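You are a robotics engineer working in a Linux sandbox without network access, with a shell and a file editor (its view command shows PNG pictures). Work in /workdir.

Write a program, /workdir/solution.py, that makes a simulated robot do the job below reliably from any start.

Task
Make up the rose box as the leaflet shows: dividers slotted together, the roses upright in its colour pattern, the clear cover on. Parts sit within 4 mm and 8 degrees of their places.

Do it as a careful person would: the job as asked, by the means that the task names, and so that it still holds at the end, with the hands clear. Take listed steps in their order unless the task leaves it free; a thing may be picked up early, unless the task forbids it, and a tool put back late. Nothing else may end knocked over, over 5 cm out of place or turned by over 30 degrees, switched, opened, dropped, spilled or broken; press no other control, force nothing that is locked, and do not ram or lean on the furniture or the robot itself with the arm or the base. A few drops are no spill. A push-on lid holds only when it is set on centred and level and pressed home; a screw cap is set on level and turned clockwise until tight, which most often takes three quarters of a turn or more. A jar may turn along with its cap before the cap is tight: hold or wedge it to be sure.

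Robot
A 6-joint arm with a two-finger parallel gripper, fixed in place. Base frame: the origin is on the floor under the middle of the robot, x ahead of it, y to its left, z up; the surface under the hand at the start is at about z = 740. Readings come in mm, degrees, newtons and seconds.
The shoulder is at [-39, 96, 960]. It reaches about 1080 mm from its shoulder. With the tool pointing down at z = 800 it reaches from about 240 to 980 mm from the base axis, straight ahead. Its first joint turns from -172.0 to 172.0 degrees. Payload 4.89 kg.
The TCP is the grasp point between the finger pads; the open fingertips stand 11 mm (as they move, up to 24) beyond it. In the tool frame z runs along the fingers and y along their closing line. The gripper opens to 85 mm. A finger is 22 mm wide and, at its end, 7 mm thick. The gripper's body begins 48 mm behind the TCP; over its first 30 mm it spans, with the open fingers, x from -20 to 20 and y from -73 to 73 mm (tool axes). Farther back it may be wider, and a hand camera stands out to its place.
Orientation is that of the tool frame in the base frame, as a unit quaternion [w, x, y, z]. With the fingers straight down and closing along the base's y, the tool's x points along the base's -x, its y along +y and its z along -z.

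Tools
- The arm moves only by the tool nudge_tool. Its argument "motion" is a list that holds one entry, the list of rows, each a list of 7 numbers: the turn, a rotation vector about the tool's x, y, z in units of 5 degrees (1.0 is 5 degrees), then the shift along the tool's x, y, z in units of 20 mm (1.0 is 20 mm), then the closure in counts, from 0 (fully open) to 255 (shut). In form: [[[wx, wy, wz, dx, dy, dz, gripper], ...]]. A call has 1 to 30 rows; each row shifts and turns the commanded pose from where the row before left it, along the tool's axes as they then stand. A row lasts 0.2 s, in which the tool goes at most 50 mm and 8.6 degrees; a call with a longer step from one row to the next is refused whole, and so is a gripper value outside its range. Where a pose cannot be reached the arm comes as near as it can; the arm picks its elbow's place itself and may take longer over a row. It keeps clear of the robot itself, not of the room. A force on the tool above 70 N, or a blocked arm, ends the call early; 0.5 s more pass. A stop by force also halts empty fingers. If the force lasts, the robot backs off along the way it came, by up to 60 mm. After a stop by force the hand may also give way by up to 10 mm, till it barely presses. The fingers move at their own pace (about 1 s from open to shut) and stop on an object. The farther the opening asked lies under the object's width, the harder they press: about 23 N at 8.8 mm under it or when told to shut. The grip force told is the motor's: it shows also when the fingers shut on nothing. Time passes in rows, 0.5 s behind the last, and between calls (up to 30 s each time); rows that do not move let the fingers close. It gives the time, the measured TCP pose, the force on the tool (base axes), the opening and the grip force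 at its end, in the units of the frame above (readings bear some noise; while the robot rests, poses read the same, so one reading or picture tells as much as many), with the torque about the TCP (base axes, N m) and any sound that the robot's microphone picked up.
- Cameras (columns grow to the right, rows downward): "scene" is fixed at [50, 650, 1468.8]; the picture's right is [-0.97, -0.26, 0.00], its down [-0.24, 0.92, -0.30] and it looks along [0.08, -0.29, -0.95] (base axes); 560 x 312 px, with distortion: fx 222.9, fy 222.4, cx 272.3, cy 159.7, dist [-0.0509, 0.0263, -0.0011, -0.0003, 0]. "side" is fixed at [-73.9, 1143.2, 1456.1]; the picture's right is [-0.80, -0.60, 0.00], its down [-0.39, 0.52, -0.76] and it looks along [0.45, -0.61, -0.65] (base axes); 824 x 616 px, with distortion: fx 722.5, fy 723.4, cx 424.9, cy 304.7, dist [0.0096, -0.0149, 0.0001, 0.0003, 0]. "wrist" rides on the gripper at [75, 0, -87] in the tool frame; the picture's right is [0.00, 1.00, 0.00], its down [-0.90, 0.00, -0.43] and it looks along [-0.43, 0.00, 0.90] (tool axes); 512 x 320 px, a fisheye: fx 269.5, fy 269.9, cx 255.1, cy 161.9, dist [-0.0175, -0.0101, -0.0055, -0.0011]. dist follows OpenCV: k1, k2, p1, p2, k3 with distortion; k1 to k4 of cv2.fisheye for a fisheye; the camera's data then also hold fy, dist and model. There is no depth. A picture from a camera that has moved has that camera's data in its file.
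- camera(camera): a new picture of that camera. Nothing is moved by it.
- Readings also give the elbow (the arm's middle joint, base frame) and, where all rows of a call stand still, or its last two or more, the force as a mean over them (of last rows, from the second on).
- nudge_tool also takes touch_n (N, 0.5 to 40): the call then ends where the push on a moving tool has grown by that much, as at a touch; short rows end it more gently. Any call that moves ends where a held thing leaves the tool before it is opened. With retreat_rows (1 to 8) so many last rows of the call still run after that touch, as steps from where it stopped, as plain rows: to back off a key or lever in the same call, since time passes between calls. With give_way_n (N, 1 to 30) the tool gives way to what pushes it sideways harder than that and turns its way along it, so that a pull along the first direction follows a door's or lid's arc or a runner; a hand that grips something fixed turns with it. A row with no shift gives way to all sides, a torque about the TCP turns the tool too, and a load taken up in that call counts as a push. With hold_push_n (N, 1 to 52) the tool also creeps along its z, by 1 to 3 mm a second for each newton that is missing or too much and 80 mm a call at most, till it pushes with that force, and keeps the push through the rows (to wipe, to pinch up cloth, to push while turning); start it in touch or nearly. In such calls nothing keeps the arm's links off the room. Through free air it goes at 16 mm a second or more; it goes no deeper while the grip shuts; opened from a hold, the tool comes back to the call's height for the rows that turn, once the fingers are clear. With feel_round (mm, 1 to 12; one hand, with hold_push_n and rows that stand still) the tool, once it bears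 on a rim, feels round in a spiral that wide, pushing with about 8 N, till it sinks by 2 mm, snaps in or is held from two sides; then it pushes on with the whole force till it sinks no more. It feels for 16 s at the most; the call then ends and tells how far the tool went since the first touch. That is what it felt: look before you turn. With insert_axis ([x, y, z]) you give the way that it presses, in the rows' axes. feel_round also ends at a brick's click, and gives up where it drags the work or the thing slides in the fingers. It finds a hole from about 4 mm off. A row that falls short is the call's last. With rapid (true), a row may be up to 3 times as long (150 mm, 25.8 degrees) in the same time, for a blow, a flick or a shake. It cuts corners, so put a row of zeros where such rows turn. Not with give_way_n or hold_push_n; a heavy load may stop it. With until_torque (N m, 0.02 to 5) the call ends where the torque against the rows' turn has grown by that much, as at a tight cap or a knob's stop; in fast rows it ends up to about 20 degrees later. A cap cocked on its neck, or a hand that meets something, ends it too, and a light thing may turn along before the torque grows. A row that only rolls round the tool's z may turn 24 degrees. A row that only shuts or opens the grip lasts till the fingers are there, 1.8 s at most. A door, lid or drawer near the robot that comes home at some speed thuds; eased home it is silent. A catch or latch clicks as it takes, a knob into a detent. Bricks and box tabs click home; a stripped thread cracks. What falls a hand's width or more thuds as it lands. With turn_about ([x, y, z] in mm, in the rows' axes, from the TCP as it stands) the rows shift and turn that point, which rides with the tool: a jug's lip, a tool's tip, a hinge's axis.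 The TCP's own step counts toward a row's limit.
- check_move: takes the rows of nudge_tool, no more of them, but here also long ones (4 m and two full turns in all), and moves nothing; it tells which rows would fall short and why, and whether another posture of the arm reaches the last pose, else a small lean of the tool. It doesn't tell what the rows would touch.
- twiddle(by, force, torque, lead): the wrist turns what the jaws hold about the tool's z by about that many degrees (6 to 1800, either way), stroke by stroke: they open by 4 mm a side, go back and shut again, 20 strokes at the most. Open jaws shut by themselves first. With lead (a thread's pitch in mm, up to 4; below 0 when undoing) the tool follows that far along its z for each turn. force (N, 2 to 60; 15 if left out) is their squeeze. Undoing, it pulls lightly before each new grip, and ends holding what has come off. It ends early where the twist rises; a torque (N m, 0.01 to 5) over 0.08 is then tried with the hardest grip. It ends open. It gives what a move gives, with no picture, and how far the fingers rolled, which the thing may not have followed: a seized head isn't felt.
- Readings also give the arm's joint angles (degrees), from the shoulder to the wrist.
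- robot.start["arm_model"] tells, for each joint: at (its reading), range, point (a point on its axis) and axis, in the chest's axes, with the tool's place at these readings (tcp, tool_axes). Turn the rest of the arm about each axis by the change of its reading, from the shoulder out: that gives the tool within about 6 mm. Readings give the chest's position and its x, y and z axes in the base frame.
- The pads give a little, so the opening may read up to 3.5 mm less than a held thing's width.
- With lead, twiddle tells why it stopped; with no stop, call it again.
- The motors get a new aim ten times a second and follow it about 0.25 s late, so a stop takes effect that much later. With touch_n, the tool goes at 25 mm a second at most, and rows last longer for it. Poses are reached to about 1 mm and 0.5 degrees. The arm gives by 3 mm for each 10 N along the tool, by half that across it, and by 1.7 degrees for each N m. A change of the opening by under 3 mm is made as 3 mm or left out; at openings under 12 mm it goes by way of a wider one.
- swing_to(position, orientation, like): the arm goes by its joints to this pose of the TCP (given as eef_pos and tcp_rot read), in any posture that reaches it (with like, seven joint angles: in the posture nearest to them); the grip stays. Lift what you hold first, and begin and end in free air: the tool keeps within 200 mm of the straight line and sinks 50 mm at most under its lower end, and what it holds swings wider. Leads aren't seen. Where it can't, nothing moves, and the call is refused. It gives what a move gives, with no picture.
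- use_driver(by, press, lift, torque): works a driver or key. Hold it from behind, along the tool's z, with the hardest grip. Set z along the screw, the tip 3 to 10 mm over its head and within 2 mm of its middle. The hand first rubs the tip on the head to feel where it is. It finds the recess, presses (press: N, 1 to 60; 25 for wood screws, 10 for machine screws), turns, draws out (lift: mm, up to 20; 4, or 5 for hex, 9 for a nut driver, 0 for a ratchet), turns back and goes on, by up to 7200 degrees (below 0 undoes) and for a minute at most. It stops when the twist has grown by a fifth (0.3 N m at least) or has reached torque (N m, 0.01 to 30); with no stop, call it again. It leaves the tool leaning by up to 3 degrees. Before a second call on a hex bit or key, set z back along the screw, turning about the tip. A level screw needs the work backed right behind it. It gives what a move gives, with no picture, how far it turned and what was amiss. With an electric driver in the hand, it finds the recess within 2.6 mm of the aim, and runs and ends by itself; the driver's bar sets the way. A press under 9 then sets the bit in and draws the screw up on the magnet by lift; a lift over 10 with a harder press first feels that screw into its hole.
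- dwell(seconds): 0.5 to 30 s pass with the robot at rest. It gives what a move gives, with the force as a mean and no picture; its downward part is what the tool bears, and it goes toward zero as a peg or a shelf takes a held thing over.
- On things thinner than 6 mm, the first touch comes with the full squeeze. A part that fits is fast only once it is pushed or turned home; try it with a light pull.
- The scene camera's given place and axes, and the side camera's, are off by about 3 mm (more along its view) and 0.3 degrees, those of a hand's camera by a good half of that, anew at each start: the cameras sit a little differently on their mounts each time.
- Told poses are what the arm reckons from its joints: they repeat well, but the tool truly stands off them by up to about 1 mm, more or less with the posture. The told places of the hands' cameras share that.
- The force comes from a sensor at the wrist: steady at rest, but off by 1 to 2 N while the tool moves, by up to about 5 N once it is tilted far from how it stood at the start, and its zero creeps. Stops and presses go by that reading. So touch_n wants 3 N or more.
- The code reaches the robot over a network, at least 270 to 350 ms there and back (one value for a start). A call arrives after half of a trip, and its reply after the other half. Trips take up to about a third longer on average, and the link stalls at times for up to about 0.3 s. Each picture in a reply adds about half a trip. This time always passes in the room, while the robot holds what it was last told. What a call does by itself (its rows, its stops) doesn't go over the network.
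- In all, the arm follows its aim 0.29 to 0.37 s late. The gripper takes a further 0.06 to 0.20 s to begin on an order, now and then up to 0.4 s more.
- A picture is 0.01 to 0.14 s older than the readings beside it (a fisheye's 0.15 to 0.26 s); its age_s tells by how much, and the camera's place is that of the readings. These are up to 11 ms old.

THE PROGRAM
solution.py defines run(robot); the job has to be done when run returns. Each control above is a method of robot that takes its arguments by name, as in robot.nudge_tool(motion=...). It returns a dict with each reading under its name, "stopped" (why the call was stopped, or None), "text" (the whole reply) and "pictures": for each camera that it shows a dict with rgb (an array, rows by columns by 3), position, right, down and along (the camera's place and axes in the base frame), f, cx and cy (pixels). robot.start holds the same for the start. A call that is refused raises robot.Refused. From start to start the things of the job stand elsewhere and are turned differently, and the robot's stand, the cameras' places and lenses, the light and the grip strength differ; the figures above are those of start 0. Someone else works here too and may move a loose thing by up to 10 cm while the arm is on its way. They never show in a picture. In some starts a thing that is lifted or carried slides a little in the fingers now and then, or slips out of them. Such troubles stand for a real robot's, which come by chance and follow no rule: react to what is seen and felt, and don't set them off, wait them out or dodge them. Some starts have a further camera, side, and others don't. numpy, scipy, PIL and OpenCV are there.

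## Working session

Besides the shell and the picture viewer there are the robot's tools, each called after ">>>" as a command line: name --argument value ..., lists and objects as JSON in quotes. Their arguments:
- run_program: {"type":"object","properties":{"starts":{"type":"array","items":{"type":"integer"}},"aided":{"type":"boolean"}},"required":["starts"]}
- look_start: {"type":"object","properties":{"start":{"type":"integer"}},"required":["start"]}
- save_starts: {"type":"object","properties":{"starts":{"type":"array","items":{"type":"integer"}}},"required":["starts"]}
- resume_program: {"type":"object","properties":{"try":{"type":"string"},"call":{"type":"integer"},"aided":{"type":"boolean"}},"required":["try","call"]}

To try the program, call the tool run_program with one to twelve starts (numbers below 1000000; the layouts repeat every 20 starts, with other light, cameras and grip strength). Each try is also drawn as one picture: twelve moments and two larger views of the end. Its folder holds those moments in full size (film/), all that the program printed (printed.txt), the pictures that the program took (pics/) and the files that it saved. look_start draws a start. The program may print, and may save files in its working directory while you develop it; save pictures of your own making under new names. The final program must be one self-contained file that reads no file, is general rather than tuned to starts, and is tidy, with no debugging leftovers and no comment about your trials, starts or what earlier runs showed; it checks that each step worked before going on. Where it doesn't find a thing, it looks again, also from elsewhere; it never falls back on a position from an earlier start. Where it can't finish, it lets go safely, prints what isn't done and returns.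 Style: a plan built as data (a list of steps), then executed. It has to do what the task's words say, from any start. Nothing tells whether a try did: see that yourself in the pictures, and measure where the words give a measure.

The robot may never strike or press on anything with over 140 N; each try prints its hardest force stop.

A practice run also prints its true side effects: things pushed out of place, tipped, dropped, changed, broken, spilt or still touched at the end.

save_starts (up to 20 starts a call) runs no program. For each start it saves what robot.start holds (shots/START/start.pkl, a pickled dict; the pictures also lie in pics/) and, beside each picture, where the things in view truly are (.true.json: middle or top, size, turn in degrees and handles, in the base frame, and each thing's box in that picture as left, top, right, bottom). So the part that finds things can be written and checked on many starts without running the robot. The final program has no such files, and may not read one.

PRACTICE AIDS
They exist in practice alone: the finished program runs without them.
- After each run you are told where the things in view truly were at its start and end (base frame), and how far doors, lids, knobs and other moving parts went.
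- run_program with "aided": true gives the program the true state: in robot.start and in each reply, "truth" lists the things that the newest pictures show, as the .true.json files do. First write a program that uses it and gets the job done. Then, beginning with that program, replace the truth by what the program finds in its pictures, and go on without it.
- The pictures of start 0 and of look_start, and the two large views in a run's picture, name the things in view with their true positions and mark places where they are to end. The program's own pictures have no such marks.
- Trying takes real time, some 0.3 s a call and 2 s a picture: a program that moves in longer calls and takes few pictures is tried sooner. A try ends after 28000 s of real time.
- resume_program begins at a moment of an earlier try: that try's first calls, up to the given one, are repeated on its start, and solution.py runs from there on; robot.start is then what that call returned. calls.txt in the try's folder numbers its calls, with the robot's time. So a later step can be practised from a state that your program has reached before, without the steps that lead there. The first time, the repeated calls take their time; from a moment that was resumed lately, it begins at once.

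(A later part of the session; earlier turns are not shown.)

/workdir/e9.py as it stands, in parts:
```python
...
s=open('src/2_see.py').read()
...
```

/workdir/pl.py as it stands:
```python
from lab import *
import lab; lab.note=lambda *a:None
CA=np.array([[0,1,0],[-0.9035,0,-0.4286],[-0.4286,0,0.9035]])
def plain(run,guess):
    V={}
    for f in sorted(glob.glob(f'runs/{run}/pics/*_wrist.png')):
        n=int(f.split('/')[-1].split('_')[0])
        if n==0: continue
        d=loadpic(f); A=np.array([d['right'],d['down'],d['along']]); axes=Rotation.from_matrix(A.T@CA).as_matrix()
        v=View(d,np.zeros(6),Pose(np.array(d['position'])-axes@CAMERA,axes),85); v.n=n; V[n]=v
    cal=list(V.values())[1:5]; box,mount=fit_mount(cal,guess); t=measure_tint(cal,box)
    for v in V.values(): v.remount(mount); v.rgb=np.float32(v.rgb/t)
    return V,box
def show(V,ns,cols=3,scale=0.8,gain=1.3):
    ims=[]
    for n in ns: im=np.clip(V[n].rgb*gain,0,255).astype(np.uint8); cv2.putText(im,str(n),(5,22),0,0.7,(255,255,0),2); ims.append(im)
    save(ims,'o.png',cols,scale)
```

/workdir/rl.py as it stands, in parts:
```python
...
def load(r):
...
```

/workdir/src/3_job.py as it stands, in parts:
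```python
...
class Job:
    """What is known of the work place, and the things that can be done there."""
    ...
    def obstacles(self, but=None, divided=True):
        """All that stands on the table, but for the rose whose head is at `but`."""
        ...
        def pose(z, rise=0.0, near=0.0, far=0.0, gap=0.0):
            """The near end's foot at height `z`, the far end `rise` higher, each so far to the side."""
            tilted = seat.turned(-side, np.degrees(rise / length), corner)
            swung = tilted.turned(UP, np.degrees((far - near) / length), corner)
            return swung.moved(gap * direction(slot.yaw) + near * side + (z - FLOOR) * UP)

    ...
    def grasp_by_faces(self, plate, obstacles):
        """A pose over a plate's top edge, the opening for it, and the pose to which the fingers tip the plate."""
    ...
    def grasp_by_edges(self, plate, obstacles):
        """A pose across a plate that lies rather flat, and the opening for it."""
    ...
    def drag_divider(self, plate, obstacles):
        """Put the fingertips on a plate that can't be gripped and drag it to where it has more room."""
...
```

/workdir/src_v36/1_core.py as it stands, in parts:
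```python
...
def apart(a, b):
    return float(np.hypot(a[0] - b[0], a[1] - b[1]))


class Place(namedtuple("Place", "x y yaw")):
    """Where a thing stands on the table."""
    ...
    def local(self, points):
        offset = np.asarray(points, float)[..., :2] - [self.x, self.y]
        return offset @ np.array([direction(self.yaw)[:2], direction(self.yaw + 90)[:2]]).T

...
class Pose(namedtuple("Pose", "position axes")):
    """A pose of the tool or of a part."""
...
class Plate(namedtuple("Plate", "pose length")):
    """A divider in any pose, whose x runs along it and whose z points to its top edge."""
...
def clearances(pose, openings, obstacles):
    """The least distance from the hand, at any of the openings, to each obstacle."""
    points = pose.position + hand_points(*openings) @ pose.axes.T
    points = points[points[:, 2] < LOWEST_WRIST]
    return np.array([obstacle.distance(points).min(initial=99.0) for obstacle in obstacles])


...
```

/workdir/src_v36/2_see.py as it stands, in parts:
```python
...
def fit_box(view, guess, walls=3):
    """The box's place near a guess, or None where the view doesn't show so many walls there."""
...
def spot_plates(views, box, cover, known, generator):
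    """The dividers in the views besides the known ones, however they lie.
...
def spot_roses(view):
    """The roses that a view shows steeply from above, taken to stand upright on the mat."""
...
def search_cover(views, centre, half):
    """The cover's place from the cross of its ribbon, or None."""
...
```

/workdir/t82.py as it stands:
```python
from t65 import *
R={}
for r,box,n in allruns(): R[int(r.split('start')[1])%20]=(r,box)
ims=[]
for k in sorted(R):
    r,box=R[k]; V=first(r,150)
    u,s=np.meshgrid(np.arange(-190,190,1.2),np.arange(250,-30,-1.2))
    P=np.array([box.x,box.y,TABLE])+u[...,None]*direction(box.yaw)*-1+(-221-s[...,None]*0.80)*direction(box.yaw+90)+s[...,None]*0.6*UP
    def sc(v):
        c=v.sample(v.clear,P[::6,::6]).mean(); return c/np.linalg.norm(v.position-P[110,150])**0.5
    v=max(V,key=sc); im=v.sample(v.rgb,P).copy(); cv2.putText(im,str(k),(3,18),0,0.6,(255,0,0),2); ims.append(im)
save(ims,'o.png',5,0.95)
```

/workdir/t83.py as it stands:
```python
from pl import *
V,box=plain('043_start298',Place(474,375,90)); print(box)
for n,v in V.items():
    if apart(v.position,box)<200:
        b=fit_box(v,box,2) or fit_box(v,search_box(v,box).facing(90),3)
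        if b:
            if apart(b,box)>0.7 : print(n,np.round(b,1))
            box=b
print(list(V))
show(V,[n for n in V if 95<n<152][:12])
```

```bash
cd /workdir && sed -n 100,200p runs/043_start298/calls.txt | paste - - - - ; ls runs/043_start298/pics | grep png | tr '\n' ' '; ls runs/043_start298/film; cat > t84.py <<'E'
from pl import *
V,box=plain('043_start298',Place(474,374,0))
print(box)
E
grep -n "Place(" t83.py t82.py | head
```

```text
100 183.2 s camera	101 186.8 s nudge_tool	102 187.2 s camera	103 188.8 s nudge_tool
104 189.2 s camera	105 191.3 s nudge_tool	106 193.6 s nudge_tool	107 195.3 s nudge_tool
108 197.5 s nudge_tool	109 199.3 s nudge_tool	110 203.2 s nudge_tool	111 207.4 s nudge_tool
112 207.7 s camera	113 209.2 s nudge_tool	114 211.0 s nudge_tool	115 212.9 s nudge_tool
116 214.5 s nudge_tool	117 216.7 s nudge_tool	118 218.5 s nudge_tool	119 220.3 s nudge_tool
120 221.9 s nudge_tool	121 223.9 s nudge_tool	122 225.6 s nudge_tool	123 227.6 s nudge_tool
124 229.4 s nudge_tool	125 231.4 s nudge_tool	126 233.2 s nudge_tool	127 235.2 s nudge_tool
128 237.0 s nudge_tool	129 239.0 s nudge_tool	130 240.7 s nudge_tool	131 242.8 s nudge_tool
132 244.8 s nudge_tool	133 246.8 s nudge_tool	134 248.6 s nudge_tool	135 254.0 s nudge_tool
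136 257.6 s nudge_tool	137 259.0 s nudge_tool	138 260.6 s nudge_tool	139 262.0 s nudge_tool
140 265.4 s nudge_tool	141 265.7 s camera	142 270.2 s nudge_tool	143 270.5 s camera
144 272.8 s nudge_tool	145 273.1 s camera	146 275.2 s nudge_tool	147 275.6 s camera
148 277.9 s nudge_tool	149 278.2 s camera	150 280.6 s nudge_tool	151 281.0 s camera
152 286.4 s nudge_tool	153 286.8 s camera	154 288.9 s nudge_tool	155 289.2 s camera
156 291.4 s nudge_tool	157 291.7 s camera	158 293.8 s nudge_tool	159 294.2 s camera
160 297.7 s nudge_tool	161 298.1 s camera	162 300.2 s nudge_tool	163 300.6 s camera
164 302.7 s nudge_tool	165 303.0 s camera	166 305.1 s nudge_tool	167 305.4 s camera
168 307.8 s nudge_tool	169 308.1 s camera	170 310.2 s nudge_tool	171 310.6 s camera
172 312.7 s nudge_tool	173 313.0 s camera	174 315.1 s nudge_tool	175 315.6 s camera
176 319.1 s nudge_tool	177 319.4 s camera	178 321.5 s nudge_tool	179 321.9 s camera
180 324.0 s nudge_tool	181 324.3 s camera	182 327.3 s nudge_tool	183 327.7 s camera
184 335.8 s nudge_tool	185 337.6 s nudge_tool	186 337.9 s camera	187 340.0 s nudge_tool
188 340.4 s camera	189 342.5 s nudge_tool	190 342.9 s camera	191 345.0 s nudge_tool
192 345.3 s camera	193 378.2 s nudge_tool	194 381.6 s nudge_tool	195 382.9 s nudge_tool
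196 384.2 s nudge_tool	197 386.4 s nudge_tool	198 387.9 s nudge_tool	199 389.5 s nudge_tool
200 391.1 s nudge_tool			
000_scene.png 000_side.png 000_wrist.png 002_wrist.png 005_wrist.png 007_wrist.png 010_wrist.png 012_wrist.png 015_wrist.png 017_wrist.png 020_wrist.png 022_wrist.png 025_wrist.png 028_wrist.png 030_wrist.png 033_wrist.png 043_wrist.png 052_wrist.png 061_wrist.png 063_wrist.png 066_wrist.png 076_wrist.png 085_wrist.png 093_wrist.png 096_wrist.png 098_wrist.png 108_wrist.png 116_wrist.png 124_wrist.png 126_wrist.png 128_wrist.png 138_wrist.png 171_wrist.png 174_wrist.png 176_wrist.png 178_wrist.png 180_wrist.png 182_wrist.png 185_wrist.png 187_wrist.png 189_wrist.png 191_wrist.png 193_wrist.png 195_wrist.png 198_wrist.png 200_wrist.png 202_wrist.png 204_wrist.png 206_wrist.png 208_wrist.png 211_wrist.png 213_wrist.png 215_wrist.png 217_wrist.png 221_wrist.png 223_wrist.png 225_wrist.png 227_wrist.png 238_wrist.png 241_wrist.png 243_wrist.png 245_wrist.png 247_wrist.png 249_wrist.png 251_wrist.png 253_wrist.png 256_wrist.png 258_wrist.png 260_wrist.png 262_wrist.png 264_wrist.png 266_wrist.png 268_wrist.png 270_wrist.png 273_wrist.png 275_wrist.png 277_wrist.png 279_wrist.png 281_wrist.png 283_wrist.png 287_wrist.png 289_wrist.png 291_wrist.png 293_wrist.png 303_wrist.png 305_wrist.png 308_wrist.png 310_wrist.png 312_wrist.png 314_wrist.png 316_wrist.png 318_wrist.png 320_wrist.png 322_wrist.png 324_wrist.png 327_wrist.png 329_wrist.png 331_wrist.png 333_wrist.png 335_wrist.png 337_wrist.png 339_wrist.png 341_wrist.png 343_wrist.png 345_wrist.png 347_wrist.png 351_wrist.png 353_wrist.png 355_wrist.png 357_wrist.png 367_wrist.png 369_wrist.png 371_wrist.png 373_wrist.png 375_wrist.png 377_wrist.png 380_wrist.png 382_wrist.png 384_wrist.png 386_wrist.png 388_wrist.png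 390_wrist.png 392_wrist.png 394_wrist.png 396_wrist.png 398_wrist.png 400_wrist.png 403_wrist.png 405_wrist.png 407_wrist.png 409_wrist.png 411_wrist.png 414_wrist.png 416_wrist.png 418_wrist.png 420_wrist.png 430_wrist.png 432_wrist.png 434_wrist.png 436_wrist.png 438_wrist.png 440_wrist.png 442_wrist.png 444_wrist.png 447_wrist.png 449_wrist.png 451_wrist.png 453_wrist.png 455_wrist.png 457_wrist.png 459_wrist.png 461_wrist.png 463_wrist.png 465_wrist.png 467_wrist.png 469_wrist.png 471_wrist.png 473_wrist.png 475_wrist.png 479_wrist.png 481_wrist.png 483_wrist.png 485_wrist.png 00_0s.png
01_42s.png
02_68s.png
03_109s.png
04_139s.png
05_199s.png
06_254s.png
07_378s.png
08_469s.png
09_684s.png
10_828s.png
11_931s.png
t83.py:2:V,box=plain('043_start298',Place(474,375,90)); print(box)
```

View /workdir/runs/043_start298/film.png

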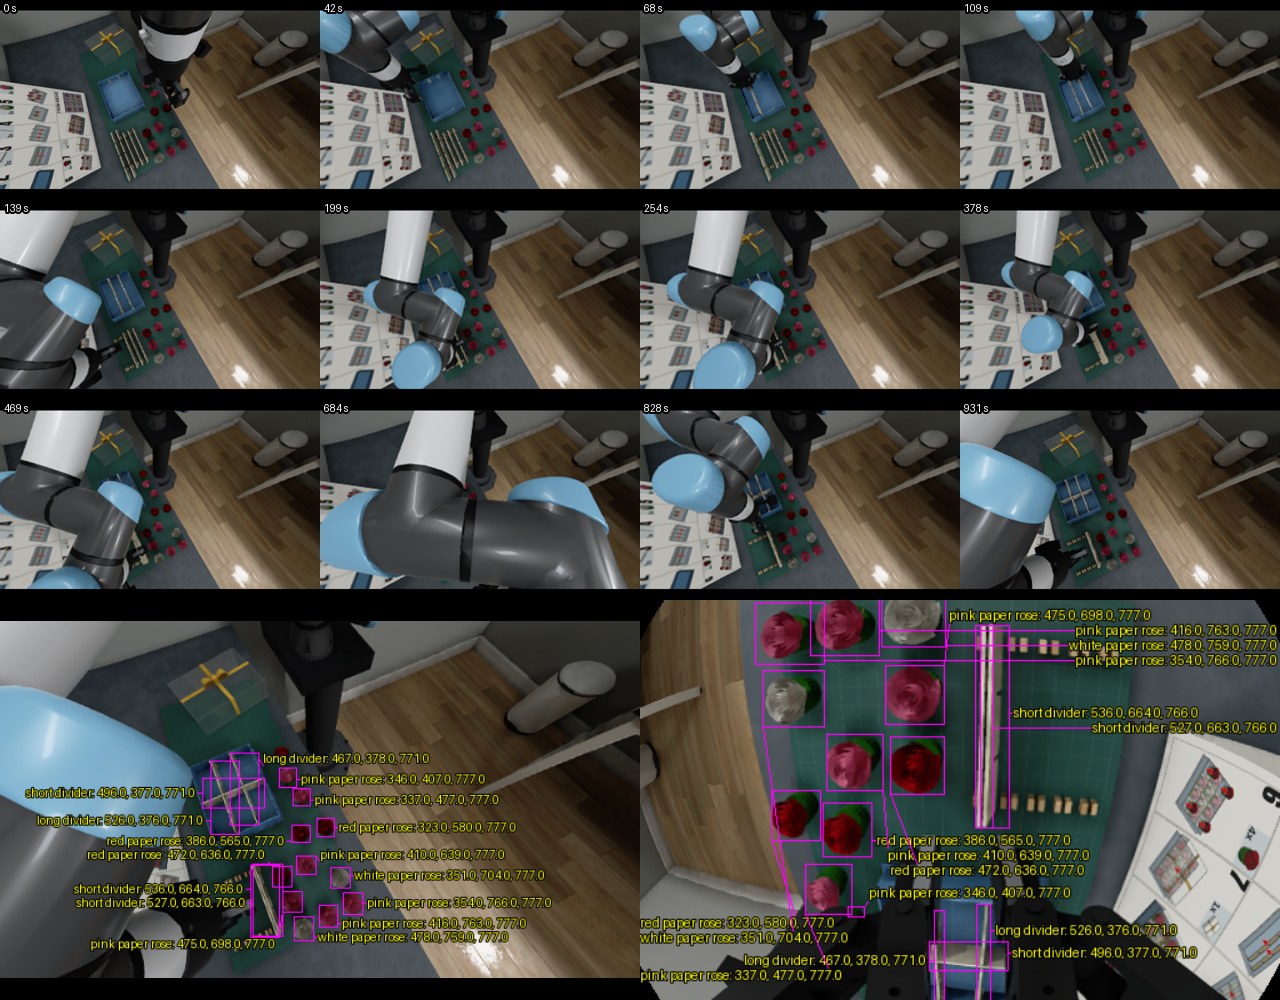

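```bash
cd /workdir && cat > t84.py <<'E'
from pl import *
V,box=plain('043_start298',Place(474,375,90))
print(box)
for n in (116,124,126,128,138,171): print(n, fit_box(V[n],box,walls=2), V[n].pose.position.round(1))
show(V,[128,138,171,180,182,221,223,227,238],3,1.0)
E
python3 t84.py
```

```text
Place(x=np.float64(474.80992025653666), y=np.float64(374.8398697072357), yaw=np.float64(89.83233036226596))
116 Place(x=np.float64(474.3695747900449), y=np.float64(374.5932429363458), yaw=np.float64(89.8094535667943)) [468.2 374.3 798.2]
124 Place(x=np.float64(474.19607962489783), y=np.float64(374.4291797563035), yaw=np.float64(90.02122170143373)) [520.7 332.7 901.1]
126 None [541.  634.6 910.3]
128 None [515.7 634.5 911. ]
138 Place(x=np.float64(474.43277986908095), y=np.float64(374.26889518877556), yaw=np.float64(90.07647432044928)) [455.4 316.6 862.1]
171 Place(x=np.float64(473.35030284324944), y=np.float64(372.0996159157773), yaw=np.float64(90.20321537290664)) [469.2 374.  901.7]
```

View /workdir/o.png

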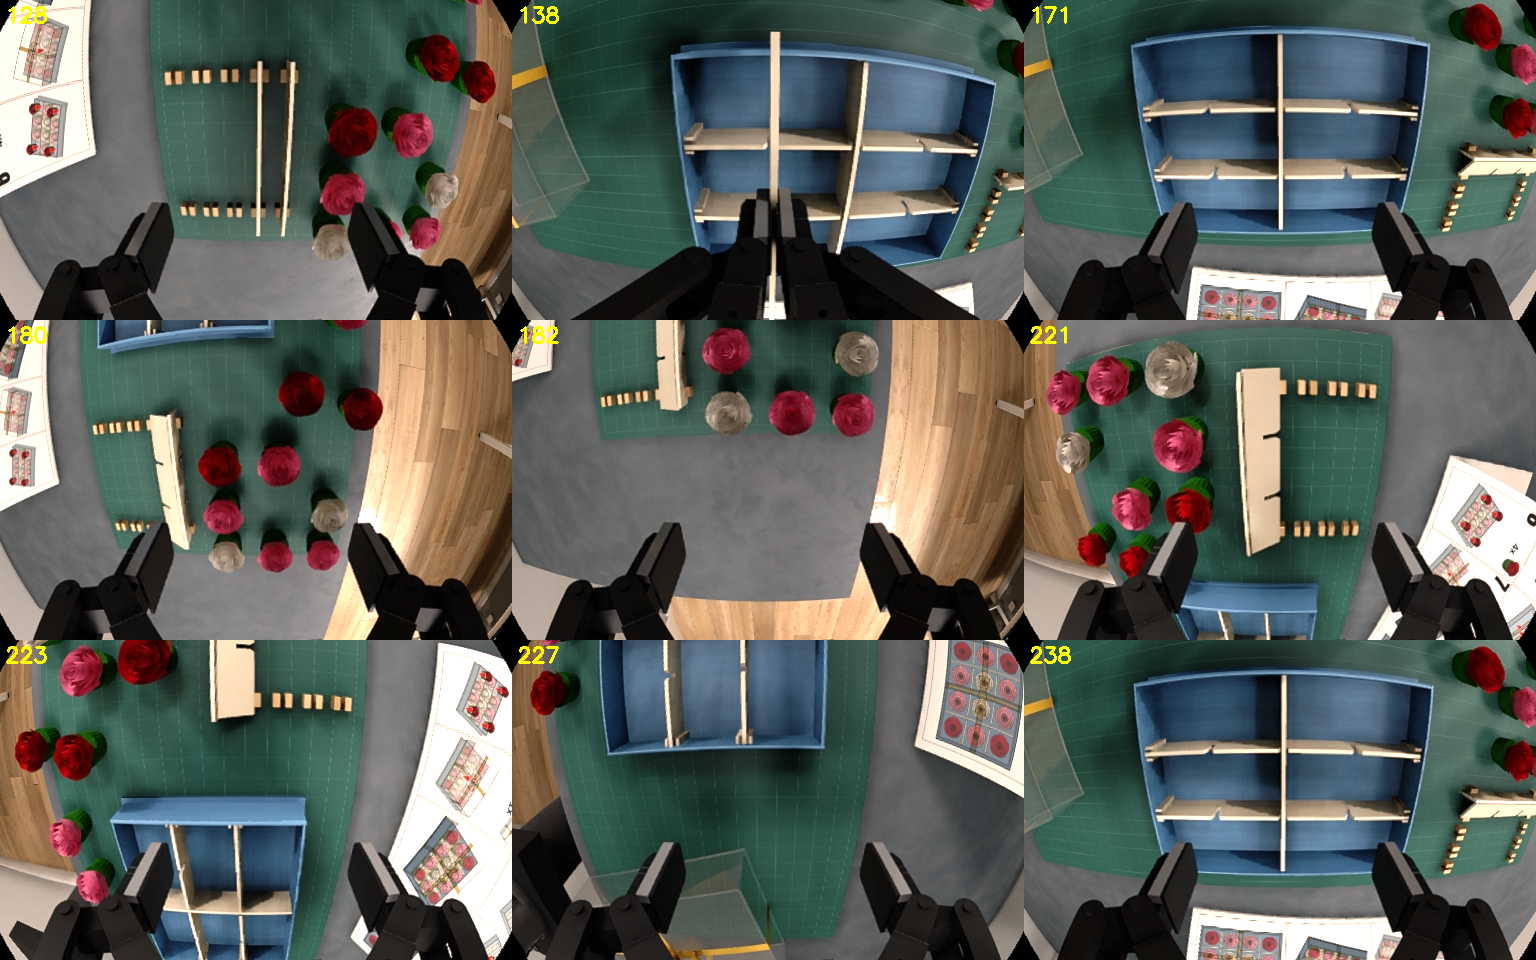

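```bash
cd /workdir && grep -h "  insert" runs/03[5-9]_*/dev.txt runs/04[0-2]_*/dev.txt | awk '{print $2,$3}' | head -3; grep -h "insert" runs/04[0-2]_*/dev.txt | head -3; for f in runs/03[0-9]_*/dev.txt runs/04[0-2]_*/dev.txt; do grep -H "insert " $f; done | sed 's/.*runs\///' | awk '{k=$0; sub(/.*insert /,"",k); split(k,a," "); c[a[1]" "a[2]]++} END{for(k in c) print k, c[k]}' | sort; grep -l "near end" runs/*/printed.txt; ls runs/042_start280; head -c 600 runs/042_start280/log.jsonl; cat src/9_dev.py
```

```text
0 0.00
0 0.00
0 0.00
  insert 0 0.00 [-0.24  0.13 -0.13] [0. 0. 3.]
  insert 0 0.00 [0.42 0.33 0.  ] [-0.6 -0.5  4.3]
  insert 0 0.00 [ 0.44 -0.23  0.12] [ 0.1 -0.1  0.3]
-0.90 -0.90 1
0 -0.40 1
0 -0.90 4
0 -1.80 1
0 -2.70 1
0 0.00 187
0 0.40 1
0 0.90 9
0 1.80 1
0 2.70 1
0.90 0.90 4
runs/043_start298/printed.txt
runs/043_start316/printed.txt
calls.txt
dev.txt
film
film.png
log.jsonl
pics
printed.txt
solution.py
{"n": 2, "cam": "wrist", "pos": [353.5, 343.7, 1047.6], "eef": [401.7, 400.3, 960.0], "rot": [-0.001, -0.42, 0.908, -0.001], "w": 85.2, "truth": null, "mount": [0.0, 0.0, 0.0, 0.0, 0.0, 0.0]}
{"n": 4, "cam": "wrist", "pos": [426.6, 500.8, 988.1], "eef": [426.1, 425.7, 900.5], "rot": [-0.001, 0.708, 0.707, -0.001], "w": 85.2, "truth": null, "mount": [0.0, 0.0, 0.0, 0.0, 0.0, 0.0]}
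{"n": 6, "cam": "wrist", "pos": [351.3, 425.6, 988.4], "eef": [426.0, 425.7, 900.7], "rot": [0.0, 0.0, 1.0, 0.0], "w": 85.2, "truth": null, "mount": [0.0, 0.0, 0.0, 0.0, 0.0, 0.0]}
{"n": 8, "cam": "wrist", "pos": [426

import json as _json, traceback as _tb
np.set_printoptions(suppress=True,precision=2,linewidth=220)
_F=open('dev.txt','w')
def note(*a):
    def f(x):
        if isinstance(x,Place): return 'P(%.1f,%.1f,%.2f)'%tuple(x)
        if isinstance(x,(float,np.floating)): return '%.2f'%x
        if isinstance(x,(list,tuple)): return '('+' '.join(f(y) for y in x)+')'
        return str(x)
    print(*[f(x) for x in a],file=_F,flush=True)
class _Log:
    def __init__(s,r): s._r=r; s.start=r.start; s.Refused=r.Refused; s.n=0; s.last=r.start; s.f=open('log.jsonl','w'); s.truth=r.start.get('truth')
    def __getattr__(s,name):
        def call(**kw):
            r=getattr(s._r,name)(**kw); s.n+=1
            if 'truth' in r: s.truth=r['truth']
            if 'eef_pos' in r:
                s.last=r
                extra={k:v for k,v in kw.items() if k!='motion'}
                note('   #%d'%s.n,'t',r['t'],str(r['eef_pos']),'F',str(r['contact_force']),'M',str(r['moment']),'w',r['gripper_width'],r['finger_force'],extra or '',(r['stopped'] or '')[:120], str([l for l in r['text'].split('\n') if 'sound' in l or 'short' in l or 'felt' in l] or ''))
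            if name=='camera':
                p=r['pictures'][kw['camera']]
                s.f.write(_json.dumps({'n':s.n,'cam':kw['camera'],'pos':[float(x) for x in p['position']],'eef':s.last['eef_pos'],'rot':s.last['tcp_rot'],'w':s.last['gripper_width'],'truth':r.get('truth'),'mount':[float(x) for x in _JOB[0].mount] if _JOB else [0]*6})+'\n'); s.f.flush()
                note('   #%d'%s.n,'picture',kw['camera'])
            return r
        return call
_JOB=[]
_init=Job.__init__
def _i(self,*a,**k): _init(self,*a,**k); _JOB[:]=[self]
Job.__init__=_i
_run=run
def run(robot):
    try: _run(_Log(robot))
    except Exception:
        note(_tb.format_exc()); raise
```

```bash
cd /workdir && python3 - <<'E'
for r in ('043_start298','043_start316'):
    L=[l.split() for l in open(f'runs/{r}/calls.txt')]
    t=[float(l[1]) for l in L]
    print(r, open(f'runs/{r}/printed.txt').read()[:300])
    print(' '.join(f"{l[0]}{'c' if l[3]=='camera' else ''}:{b-a:.1f}" for l,a,b in list(zip(L,[0]+t,t))[20:190]))
E
```

```text
043_start298 slot in a short divider: the divider's near end doesn't find its slot
stand fallen dividers up: the part isn't in the fingers
stand fallen dividers up: the part isn't in the fingers
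stand fallen dividers up: the part isn't in the fingers
stand fallen dividers up: the part isn't in the fingers
stand 
21:6.0 22c:0.3 23:3.7 24c:0.4 25:1.5 26c:0.3 27:2.2 28:2.2 29:1.6 30:2.2 31:1.7 32:3.9 33:2.0 34c:0.3 35:1.5 36:2.0 37:1.8 38:1.3 39:1.7 40:3.1 41c:0.3 42:1.9 43:1.6 44:1.3 45:2.7 46:1.4 47:3.9 48c:0.4 49:3.7 50c:0.4 51:1.5 52c:0.3 53:2.2 54:2.1 55:1.6 56:2.1 57:1.8 58:3.8 59:2.0 60c:0.3 61:1.4 62:2.0 63:1.7 64:1.4 65:1.6 66:3.1 67c:0.3 68:1.7 69:1.5 70:1.4 71:2.7 72:1.4 73:3.9 74c:0.4 75:3.7 76c:0.3 77:1.7 78c:0.3 79:2.2 80:2.2 81:1.8 82:2.2 83:1.7 84:3.8 85:4.2 86c:0.4 87:1.4 88:1.8 89:1.8 90:1.5 91:2.2 92:2.5 93c:0.4 94:1.8 95:1.6 96:1.8 97:2.7 98:1.4 99:1.9 100c:0.4 101:3.6 102c:0.4 103:1.6 104c:0.4 105:2.1 106:2.3 107:1.7 108:2.2 109:1.8 110:3.9 111:4.2 112c:0.3 113:1.5 114:1.8 115:1.9 116:1.6 117:2.2 118:1.8 119:1.8 120:1.6 121:2.0 122:1.7 123:2.0 124:1.8 125:2.0 126:1.8 127:2.0 128:1.8 129:2.0 130:1.7 131:2.1 132:2.0 133:2.0 134:1.8 135:5.4 136:3.6 137:1.4 138:1.6 139:1.4 140:3.4 141c:0.3 142:4.5 143c:0.3 144:2.3 145c:0.3 146:2.1 147c:0.4 148:2.3 149c:0.3 150:2.4 151c:0.4 152:5.4 153c:0.4 154:2.1 155c:0.3 156:2.2 157c:0.3 158:2.1 159c:0.4 160:3.5 161c:0.4 162:2.1 163c:0.4 164:2.1 165c:0.3 166:2.1 167c:0.3 168:2.4 169c:0.3 170:2.1 171c:0.4 172:2.1 173c:0.3 174:2.1 175c:0.5 176:3.5 177c:0.3 178:2.1 179c:0.4 180:2.1 181c:0.3 182:3.0 183c:0.4 184:8.1 185:1.8 186c:0.3 187:2.1 188c:0.4 189:2.1 190c:0.4
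043_start316 slot in a short divider: the divider's near end doesn't find its slot

21:6.2 22c:0.3 23:3.6 24c:0.3 25:1.8 26c:0.3 27:2.1 28:2.1 29:1.4 30:2.1 31:1.7 32:3.7 33:1.9 34c:0.3 35:1.4 36:1.7 37:1.6 38:1.3 39:1.5 40:3.1 41c:0.3 42:1.6 43:1.5 44:1.2 45:2.8 46:1.3 47:3.9 48c:0.2 49:3.6 50c:0.3 51:1.4 52c:0.3 53:2.0 54:2.1 55:1.5 56:2.1 57:1.7 58:3.6 59:1.9 60c:0.3 61:1.4 62:1.9 63:1.6 64:1.3 65:1.5 66:2.7 67c:0.3 68:1.7 69:1.5 70:1.3 71:2.8 72:1.2 73:3.9 74c:0.3 75:3.6 76c:0.3 77:1.6 78c:0.3 79:2.1 80:2.1 81:1.5 82:2.0 83:1.7 84:3.7 85:4.1 86c:0.3 87:1.3 88:1.9 89:1.7 90:1.5 91:2.1 92:2.4 93c:0.3 94:1.5 95:1.5 96:1.7 97:2.7 98:1.3 99:1.9 100c:0.3 101:3.5 102c:0.3 103:1.4 104c:0.3 105:2.0 106:2.1 107:1.5 108:2.1 109:1.7 110:3.9 111:4.0 112c:0.3 113:1.4 114:1.9 115:1.7 116:1.5 117:2.0 118:2.5 119c:0.3 120:1.5 121:1.5 122:1.7 123:2.6 124:1.3 125:2.3 126c:0.3 127:3.6 128c:0.3 129:1.4 130c:0.3 131:2.0 132:2.3 133:1.5 134:2.1 135:1.6 136:3.3 137:4.1 138c:0.3 139:1.3 140:1.9 141:1.7 142:1.8 143:1.5 144:1.1 145:1.4 146:1.1 147:1.6 148:1.3 149:1.5 150:1.3 151:1.6 152:1.3 153:1.7 154:1.5 155:1.6 156:1.5 157:1.7 158:1.5 159:1.9 160:1.6 161:4.9 162:3.7 163:1.2 164:1.5 165:1.3 166:3.3 167c:0.3 168:4.1 169c:0.3 170:1.6 171c:0.3 172:2.1 173c:0.3 174:2.0 175c:0.3 176:2.4 177c:0.3 178:5.2 179c:0.3 180:2.0 181c:0.3 182:2.0 183c:0.3 184:2.1 185c:0.3 186:3.4 187c:0.3 188:2.0 189c:0.3 190:2.1
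```

```bash
cd /workdir && cat > t85.py <<'E'
import glob,re
import numpy as np
rows=[]
for f in sorted(glob.glob('runs/03[5-9]_*/dev.txt')+glob.glob('runs/04[0-2]_*/dev.txt')):
    L=open(f).read().split('\n')
    for i,l in enumerate(L):
        if l.startswith('  held P'):
            seq=[]
            for m in L[i+1:i+40]:
                if m.startswith('  seated') or 'SETBACK' in m: break
                if m.startswith('   #') and ' F ' in m:
                    F=eval(re.search(r' F (\[.*?\])',m).group(1)); P=eval(re.search(r't [\d.]+ (\[.*?\])',m).group(1))
                    seq.append((P[2],F,'asked' in m))
            step=[x for x in L[:i] if x.startswith('STEP')][-1]
            if len(seq)>=5:
                rows.append((f[5:17],step[15:45],seq))
for r,step,seq in rows:
    if len(seq)>6 or abs(seq[4][1][2])>2.8:
        print(r,step,' | '.join(f"{z:.0f} {np.hypot(*F[:2]):.1f},{F[2]:.1f}{'*' if s else ''}" for z,F,s in seq))
print(len(rows))
for k in range(5):
    for name in ('long','short'):
        a=np.array([s[k][1][2] for r,st,s in rows if name in st]); print(k,name,np.percentile(a,[0,5,50,95,100]).round(1))
E
python3 t85.py
```

```text
041_start261 ver on () 925 0.5,-1.0 | 894 0.2,-1.0 | 850 0.4,4.2 | 850 0.4,1.5 | 887 0.3,1.0 | 940 0.5,0.0 | 941 0.6,-0.1 | 961 0.6,0.2
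041_start265 ver on () 924 0.5,-2.1 | 893 0.4,-1.4 | 850 2.1,4.8 | 850 0.4,1.4 | 887 0.4,0.5 | 941 0.6,0.6 | 941 0.4,0.7 | 960 0.4,0.4
041_start270 ver on () 923 0.8,-2.1 | 893 1.4,-1.8 | 849 1.2,-1.5* | 849 0.9,1.1 | 889 1.0,0.0 | 940 0.5,0.4 | 940 1.4,0.4 | 900 1.0,0.4 | 960 1.1,0.4 | 958 0.7,0.2 | 960 0.9,0.5 | 960 0.9,0.5 | 960 0.7,0.2 | 939 1.3,0.0 | 939 1.0,0.3 | 900 1.0,0.5 | 959 0.9,-0.3 | 960 1.0,0.0
041_start271 ver on () 920 0.9,-2.9 | 891 0.6,-1.9 | 848 0.5,-1.4* | 848 1.0,0.8 | 887 1.1,0.1 | 940 0.8,0.2 | 940 0.4,0.3 | 960 0.7,-0.2
041_start272 ver on () 921 0.1,-3.3 | 890 1.2,-3.3 | 847 0.6,-2.7* | 847 0.8,-0.8 | 886 0.7,-1.0 | 940 0.6,-1.0 | 940 1.4,-0.4 | 960 0.4,-1.0
041_start275 ver on () 916 1.6,-3.4 | 886 1.4,-2.6 | 842 4.1,3.3 | 842 2.2,-0.7 | 880 1.7,-0.7 | 941 0.1,0.1 | 940 0.2,-0.1 | 960 0.2,-0.6
041_start276 ver on () 925 0.6,-1.3 | 894 0.5,-0.4 | 851 0.4,-0.1* | 851 0.4,1.9 | 890 0.5,1.1 | 940 0.4,0.2 | 940 0.2,0.3 | 960 0.6,0.0
041_start279 ver on () 918 0.5,-3.9 | 885 1.4,-3.1 | 841 1.5,1.7 | 841 1.1,-0.9 | 879 0.7,-2.1 | 941 1.3,-0.4 | 941 0.9,-1.1 | 960 0.2,-2.3
042_start280 ver on () 922 0.3,-1.5 | 892 0.3,-1.2 | 849 0.9,-0.8* | 849 0.5,1.6 | 888 0.4,0.6 | 940 0.3,1.0 | 940 0.7,1.1 | 960 0.9,0.7
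042_start281 ver on () 925 1.6,-3.1 | 894 2.5,-2.5 | 850 1.5,2.1 | 850 1.0,-0.4 | 887 1.2,-0.4 | 940 0.8,-0.2 | 939 0.5,-0.1 | 960 0.2,-0.6
042_start282 ver on () 922 0.2,-2.5 | 891 0.1,-2.7 | 848 0.9,-2.3* | 848 0.9,0.1 | 887 0.8,-0.6 | 940 0.2,-0.2 | 940 0.0,0.8 | 960 0.4,-0.6
042_start283 ver on () 925 0.6,-2.3 | 891 0.3,-1.6 | 848 0.2,-1.9* | 848 0.0,0.7 | 888 0.4,-0.1 | 940 1.1,0.5 | 940 0.3,0.4 | 959 0.2,0.0
042_start284 short divider (173.00 58.00 0) 850 0.3,0.0 | 838 0.5,0.4 | 836 1.5,0.4 | 829 0.3,-0.3 | 812 0.9,3.0 | 797 0.4,0.4*
042_start284 ver on () 922 0.5,-2.4 | 890 0.4,-2.7 | 847 0.4,-1.9* | 847 0.4,0.3 | 887 0.2,-0.5 | 940 0.7,-0.5 | 940 0.2,-0.1 | 960 0.3,-0.3
042_start285 short divider (173.00 58.00 0) 851 0.8,0.3 | 838 0.3,0.0 | 836 1.4,0.4 | 830 0.5,0.1 | 812 0.4,1.3 | 810 0.9,-1.8* | 814 1.1,-1.8 | 798 0.3,0.4*
042_start285 ver on () 924 1.6,-2.6 | 894 1.8,-2.8 | 850 1.9,-2.1* | 850 1.6,0.2 | 890 1.8,-0.5 | 940 0.8,-0.7 | 940 0.3,-0.8 | 960 0.6,-0.9
042_start286 ver on () 924 1.0,-3.2 | 894 1.4,-2.6 | 851 0.9,-1.1* | 850 1.4,-0.2 | 889 1.1,-0.4 | 940 0.8,0.9 | 940 0.4,0.6 | 960 0.6,0.0
042_start287 short divider (173.00 0 0) 850 1.2,1.4 | 838 0.8,1.0 | 836 1.9,0.9 | 829 0.1,0.5 | 812 0.8,0.9 | 810 1.1,-0.1* | 813 0.8,-0.9 | 797 0.4,0.5*
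042_start287 ver on () 923 0.9,-2.5 | 892 0.8,-1.7 | 849 0.5,-0.7* | 849 0.7,0.6 | 889 0.6,-0.5 | 940 0.4,-0.8 | 940 0.2,0.4 | 960 0.2,-0.4
042_start289 ver on () 922 1.4,-3.4 | 891 1.3,-2.7 | 848 0.3,-2.4* | 848 0.2,0.0 | 888 0.7,-0.2 | 940 0.7,-1.1 | 940 0.3,-0.2 | 959 1.3,-0.9
042_start290 short divider (173.00 0 0) 851 0.4,0.3 | 839 0.9,0.8 | 836 1.0,0.3 | 830 0.1,-0.8 | 816 0.5,-0.2* | 830 0.1,-0.9 | 813 0.7,0.6 | 798 0.4,0.3*
042_start290 ver on () 922 0.8,-1.7 | 892 0.8,-0.7 | 847 1.7,3.5 | 847 1.2,1.7 | 886 0.5,1.0 | 940 1.3,-0.5 | 940 1.2,-0.7 | 960 0.8,-1.0
042_start295 short divider (173.00 58.00 0) 850 1.5,0.2 | 838 1.1,1.0 | 836 0.3,0.6 | 829 0.4,0.7 | 812 0.1,0.9* | 830 0.6,-0.5 | 812 0.5,0.6 | 798 0.6,2.6*
042_start295 ver on () 918 5.7,-1.6 | 888 5.4,-1.2 | 844 4.5,1.0* | 844 4.8,1.3 | 884 5.2,0.8 | 940 0.6,0.6 | 940 0.4,0.3 | 960 0.5,0.1
042_start296 ver on () 924 2.0,-1.1 | 893 1.9,-1.3 | 850 1.3,-0.3* | 850 1.1,1.7 | 890 0.8,1.1 | 940 1.3,1.0 | 940 0.7,1.0 | 960 0.6,-0.5
131
0 long [-0.9 -0.6  0.2  0.8  1.2]
0 short [-2.1 -0.8  0.2  0.8  1.4]
1 long [-1.  -0.8  0.2  0.6  1.9]
1 short [-1.2 -0.5  0.3  1.   1.6]
2 long [-0.7 -0.7  0.1  0.9  1. ]
2 short [-0.7 -0.5  0.3  1.3  1.6]
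3 long [-1.  -0.6  0.1  0.6  0.9]
3 short [-0.9 -0.8  0.1  0.7  0.9]
4 long [-1.3 -0.8  0.4  0.8  1.2]
4 short [-1.4 -0.7  0.3  1.4  3. ]
```

```bash
cd /workdir && cat lab.py | head -60; cat t81.py; grep -n "^def \|^class " src/2_see.py; sed -n '/^def spot_plates/,/^def [a-z_]*(/p' src/2_see.py
```

```text
import json, glob, pickle, numpy as np, cv2, sys
from PIL import Image
np.set_printoptions(suppress=True,precision=3,linewidth=220)
def note(*a): print(*a)
exec(open('src/1_core.py').read()); exec(open('src/2_see.py').read())
def loadpic(f):
    d=json.load(open(f[:-4]+'.json')); d['rgb']=np.array(Image.open(f).convert('RGB')); return d
def views(run,mount=np.zeros(6)):
    fs=sorted(glob.glob(f'runs/{run}/pics/*_wrist.png'),key=lambda f:int(f.split('/')[-1].split('_')[0]))
    fs=[f for f in fs if not f.endswith('/000_wrist.png')]
    L=[json.loads(l) for l in open(f'runs/{run}/log.jsonl')]
    L=[l for l in L if l['cam']=='wrist']
    out=[]
    for f,l in zip(fs[-len(L):],L):
        w,x,y,z=l['rot']
        v=View(loadpic(f),np.array(l.get('mount',mount),float),Pose(np.array(l['eef']),Rotation.from_quat([x,y,z,w]).as_matrix()),l['w']); v.file=f; v.log=l
        out.append(v)
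    import re
    m=re.search(r'#(\d+) picture wrist\nbox P\((.*?)\)',open(f'runs/{run}/dev.txt').read())
    t=measure_tint([v for v in out if v.log['n']<=int(m.group(1))][-4:],Place(*eval(m.group(2))))
    for v in out: v.rgb=np.float32(v.rgb/t); v.tint=t
    return out
def truth(s):
    T={}
    for f in glob.glob(f'shots/{s}/**/*.true.json',recursive=True):
        d=json.load(open(f))
        for t in (d if isinstance(d,list) else d.get('things',[])): T[t['name']]=t
    return T
def save(ims,out,cols=2,scale=1):
    ims=[np.clip(i,0,255).astype(np.uint8) for i in ims]
    ims=[np.dstack([i]*3) if i.ndim==2 else i for i in ims]
    h=max(i.shape[0] for i in ims); w=max(i.shape[1] for i in ims)
    W=np.zeros((h*((len(ims)+cols-1)//cols),w*cols,3),np.uint8)
    for k,i in enumerate(ims): W[(k//cols)*h:(k//cols)*h+i.shape[0],(k%cols)*w:(k%cols)*w+i.shape[1]]=i
    Image.fromarray(W).resize((int(W.shape[1]*scale),int(W.shape[0]*scale)),Image.LANCZOS).save(out)
MOUNTS={0:[0.05,1.24,1.49,.2,-.17,-.03],6:[1.14,-.12,.29,.2,.15,.03],9:[.33,1.94,2.45,.1,-.18,-.02],15:[.53,-1.12,.91,.15,-.15,-.01],16:[1.38,-.38,-1.82,.03,-.34,-.02]}
from replay import *
class Kin:
    class Refused(Exception): pass
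    def __init__(s):
        s.start=pickle.load(open('shots/9/start.pkl','rb')); w,x,y,z=s.start['tcp_rot']; s.R=Ro.from_quat([x,y,z,w]); s.p=np.array(s.start['eef_pos'],float); s.out=[]
    def nudge_tool(s,motion,**kw):
        for row in np.array(motion[0]): s.p=s.p+s.R.apply(row[3:6]*20); s.R=s.R*Ro.from_rotvec(np.radians(row[:3]*5))
        x,y,z,w=s.R.as_quat(); s.out.append([*s.p,*s.R.as_matrix()[2]]); return dict(eef_pos=s.p,tcp_rot=[w,x,y,z],contact_force=[0,0,0],gripper_width=3,stopped=None)
import lab
V=lab.views('030_start229')[5:10]
res={}
for src in ('src_v35','src'):
    code='\n'.join(l for p in ('1_core','2_see','3_job') for l in open(f'{src}/{p}.py').read().split('\n') if not l.strip().startswith('note('))
    g={'__name__':'m'}; exec(compile(code,src,'exec'),g); globals().update({k:v for k,v in g.items() if k[0]!='_'})
    B=Place(525,425,90); out=[]
    for u,v,z,roll,yaw in ((200,-60,750.5,90,10),(0,0,755.5,90,5),(0,-75,770,40,0),(250,60,765,20,30),(30,60,755.5,-90,0)):
        for act in ('stand_divider','lay_on_corner','drag_divider'):
            K=Kin(); j=Job(K); j.box=j.bench=B; j.views=V; j.check_hold=lambda:None; j.measure_divider=lambda *a:None
            p=Plate(B.shifted(u,v,yaw).pose(z).varied([0,0,0,roll,0,0]),SHORT)
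            ok=getattr(j,act)(p,j.obstacles(divided=False)); out.append((ok,np.array(K.out)))
    res[src]=out
for a,b in zip(*res.values()): print(a[0],b[0],a[1].shape,a[1].shape==b[1].shape and (np.abs(a[1]-b[1]).max() if len(a[1]) else 0))
5:def channels(view, sigma=0.8):
9:def is_blue(view, least):
14:def is_mat(view):
19:def is_cream(view):
26:def is_grey(view):
31:def is_cup(view):
36:def is_petal(view, colour):
44:def is_pale(view):
50:def is_ground(view):
56:def is_yellow(view):
61:def measure_tint(views, box):
75:def warmth(view):
80:def yellowness(view):
87:def rim_lines(box):
93:def spot_box(views, centre):
110:def search_box(view, centre):
124:def fit_box(view, guess, walls=3):
133:def fit_mount(views, guess):
150:def spot_dividers(view):
167:def fit_top_edge(view, guess, top, reach, leeway):
177:def edge_profile(view, place, top, steps):
186:def fit_near_end(view, place, length, top, leeway):
198:def board_votes(view, box, cover):
214:def guess_plates(worth, corner, cell, generator, count=40000):
234:def spot_plates(views, box, cover, known, generator):
292:def right_way_up(views, plate):
315:class Rose(namedtuple("Rose", "colour head axis")):
323:def across_sight(view, point):
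330:def fit_head(view, colour, point):
351:def heart(view, image, point):
357:def upright_rose(view, head):
362:def board_outline(view, box):
369:def fit_in_cell(view, box, middle):
385:def spot_roses(view):
408:def cross_sights(views, points):
416:def ground_under(views, point):
423:def rose_votes(view, colour, box):
437:def rose_shapes():
445:def match_rose(views, guess, box):
458:def spot_heads(views, box):
486:def ribbon_shape():
495:def ribbon_bands(cover):
504:def search_cover(views, centre, half):
521:def match_cover(views, guess):
529:def fit_cover(views, guess):
def spot_plates(views, box, cover, known, generator):
    """The dividers in the views besides the known ones, however they lie.

    Each in turn is fitted to the board that those before it leave unexplained. One that is still
    missing then may stand hidden at the edge of a fallen one.
    """
    boards, frame = [np.float32(board_votes(view, box, cover)) for view in views], box.pose()
    low, cell, worth = np.array([-400, BACK, TABLE]), 3.0, np.zeros((294, 127, 34), np.int16)
    cells = np.argwhere(worth == 0).astype(np.int16)

    def count(votes, test):
        """For each of the cells, the number of views whose vote passes the test."""
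        votes = [cv2.dilate(vote, np.ones((3, 3))) for vote in votes]
        parts = (frame.at(low + cell * part) for part in np.array_split(cells, 30))
        return np.concatenate([sum(test(view.sample(vote, part)) for view, vote in zip(views, votes))
                               for part in parts])

    def unexplained(plates):
        outlines = (sum(view.outline(plate.pose, plate.block) for plate in known + plates) for view in views)
        return [np.where(outline, np.minimum(board, 0), board) for outline, board in zip(outlines, boards)]

    def fit(votes, guess, slack, rounds, free=False):
        """The merit of the best plate near a guess, and that plate; an upright one stays so unless it is free."""
        part = patches(guess.block, 9), [blurred(vote, 0.7) for vote in votes]
        spread = [slack, 2, *((2, 12, 2) if free or not guess.upright else (0, 0, 0)), 1.5]
        pose, total, share = match_shape(views, [part], guess.pose, spread, rounds, 150)
        lowest = pose.at(block_points(guess.block, LONG))[:, 2].min()
        possible = lowest > TABLE - 2 and box.local(pose.position)[1] > BACK + 10
        return total * abs(share) * possible, guess._replace(pose=pose)

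    worth.flat = -np.minimum(count(boards, lambda vote: vote < -1), 3)
    cells = cells[worth.ravel() == 0]
    u, v, z = (low + cell * cells).T
    cells = cells[(np.abs(np.maximum(np.abs(u) - RIM_HALF[0], np.abs(v) - RIM_HALF[1])) > 8) | (z > RIM - 6)]
    plates = []
    while left := Counter({LONG: 2, SHORT: 3}) - Counter(plate.length for plate in known + plates):
        votes = unexplained(plates)
        worth[tuple(cells.T)] = np.minimum(count(votes, lambda vote: vote > 0.3), 5)
        if np.sum(worth >= 3) < 100:
            break
        _, best = max((fit(votes, Plate(Pose(frame.at(guess.position), frame.axes @ guess.axes), SHORT), 8, 8)
                        for guess in guess_plates(worth, low, cell, generator)), key=itemgetter(0))
        merit, plate = max((fit(votes, best._replace(length=length), 20, 12) for length in left), key=itemgetter(0))
        note("   plate", merit, 0, plate.length, box.local(plate.pose.position), plate.pose.position[2])
        if merit < (1500 if plate.upright else 2500):
            break
        plates.append(plate)
    for index in [*range(len(plates))] * 2:
        _, plates[index] = fit(unexplained(plates[:index] + plates[index + 1:]), plates[index], 3, 12, free=True)
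    edges = [plate.pose.varied([0, 0, side * (DIVIDER_HEIGHT / 2 - 2), 0, 0, 0]).place.pose(MAT + DIVIDER_HEIGHT / 2)
             for plate in plates if not plate.upright for side in (-1, 1)]
    hidden = [fit(boards, Plate(pose, length), 0, 0) for pose in edges for length in left
              if all(plate.distance(pose.position) > 8 for plate in plates if plate.upright)]
    note("   hidden", left, [(m, box.local(p.pose.position)) for m, p in hidden])
    plates = [right_way_up(views, plate) for plate in plates]
    return plates + [plate for merit, plate in sorted(hidden, key=itemgetter(0))[-1:] if merit > 500]


def right_way_up(views, plate):
```

```bash
cd /workdir && cat > kin.py <<'E'
from pl import *
from scipy.spatial.transform import Rotation as Ro
exec(open('src/3_job.py').read())
class Kin:
    class Refused(Exception): pass
    def __init__(s,start=9):
        s.start=pickle.load(open(f'shots/{start}/start.pkl','rb')); w,x,y,z=s.start['tcp_rot']; s.R=Ro.from_quat([x,y,z,w]); s.p=np.array(s.start['eef_pos'],float); s.out=[]; s.w=3
    def nudge_tool(s,motion,**kw):
        for row in np.array(motion[0]): s.p=s.p+s.R.apply(row[3:6]*20); s.R=s.R*Ro.from_rotvec(np.radians(row[:3]*5))
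        x,y,z,w=s.R.as_quat(); s.out.append([*s.p,*s.R.as_matrix()[2]]); return dict(eef_pos=s.p,tcp_rot=[w,x,y,z],contact_force=[0,0,0],gripper_width=s.w,stopped=None)
E
ls shots | tr '\n' ' '; cat > t86.py <<'E'
from kin import *
V,box=plain('043_start298',Place(474,375,90))
box=fit_box(V[171],box)
ns=[n for n in V if 185<=n<=227]; print(ns,len(ns))
cover=search_cover([V[n] for n in V if 174<=n<=182],box,650); print(cover)
plates=spot_plates([V[n] for n in ns],box,cover,[],np.random.default_rng(0))
for p in plates: print(p.length,box.local(p.pose.position),p.pose.position[2],p.pose.axes[2],p.upright,p.pose.place)
pickle.dump((tuple(box),tuple(cover),[(p.pose.position,p.pose.axes,p.length) for p in plates]),open('p298.pkl','wb'))
E
time python3 t86.py
```

```text
0 1 10 11 12 13 14 15 16 17 18 19 2 3 4 5 6 7 8 9 [185, 187, 189, 191, 193, 195, 198, 200, 202, 204, 206, 208, 211, 213, 215, 217, 221, 223, 225, 227] 20
Place(x=np.float64(402.35030284324944), y=np.float64(13.099615915777292), yaw=np.float64(15.0))
173.0 [290.689 -28.561] 766.3226850464579 [0.001 0.969 0.246] False Place(x=np.float64(500.88032074849184), y=np.float64(662.887891982958), yaw=-90.84029852872465)
231.0 [-4.353 28.855] 771.2517383937463 [0.001 0.002 1.   ] True Place(x=np.float64(444.51138147891623), y=np.float64(367.644551931629), yaw=-89.9982353806368)
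173.0 [-0.037 -1.433] 771.8924532000185 [-0.001  0.001  1.   ] True Place(x=np.float64(474.78364303409387), y=np.float64(372.06738442729414), yaw=-179.6955614000392)
231.0 [  2.931 -28.78 ] 772.1608074952759 [-0.004 -0.036  0.999] True Place(x=np.float64(502.1196235573038), y=np.float64(375.13287682806987), yaw=-89.77985638186985)
173.0 [290.958 -14.025] 766.0 [0. 0. 1.] True Place(x=np.float64(486.34296302606276), y=np.float64(663.1055079476868), yaw=-90.84029852872465)
real	0m31.287s
user	0m31.309s
sys	0m0.176s
```

```bash
cd /workdir && cat > t87.py <<'E'
from kin import *
V,_=plain('043_start298',Place(474,375,90))
box,cover,P=pickle.load(open('p298.pkl','rb')); box=Place(*box); plates=[Plate(Pose(p,a),l) for p,a,l in P]
K=Kin(18); j=Job(K); j.box=j.bench=box; j.views=[V[n] for n in V if 174<=n<=182]; j.check_hold=lambda:None; j.measure_divider=lambda *a:None
seen=[(apart(rose.head, view.position), rose) for view in j.views for rose in spot_roses(view)]
for _, rose in sorted(seen, key=lambda entry: entry[0]):
    if all(apart(rose.head, other.head) > 32 for other in j.roses): j.roses.append(rose)
print(len(j.roses))
p=plates[0]; obs=j.obstacles(divided=False)+plates[1:]
w=j.grasp_by_faces(p,obs)
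if w: print('faces',box.local(w[0].position),w[0].position[2],w[0].axes[:,2],w[1],w[2].axes[2],[clearances(w[0],(o,),plates[1:]).min() for o in (w[1],w[1]/2,10,3)])
w=j.grasp_by_edges(p,obs); print('edges',w)
import lab; 
print(j.drag_divider(p,obs), [ (box.local(np.array(o[:3])).round(),round(o[2])) for o in K.out])
E
time python3 t87.py
```

```text
13
faces [208.02  -22.193] 791.8721040943361 [ 0.568  0.25  -0.784] 61.70955745868467 [0.001 0.584 0.811] [np.float64(2.664396398285919), np.float64(0.0), np.float64(0.0), np.float64(2.3226726200928924)]
edges (Pose(position=array([501.818, 585.036, 783.057]), axes=array([[-0.015, -0.992, -0.124],
       [-1.   ,  0.015,  0.001],
       [ 0.001,  0.124, -0.992]])), 43.0)
  drag [508.634 662.772 790.071] [ -0.328 -17.997]
True [(array([291., -36.]), 825), (array([291., -36.]), 784), (array([290., -54.]), 784), (array([290., -54.]), 900)]
real	0m6.386s
user	0m6.454s
sys	0m0.124s
```

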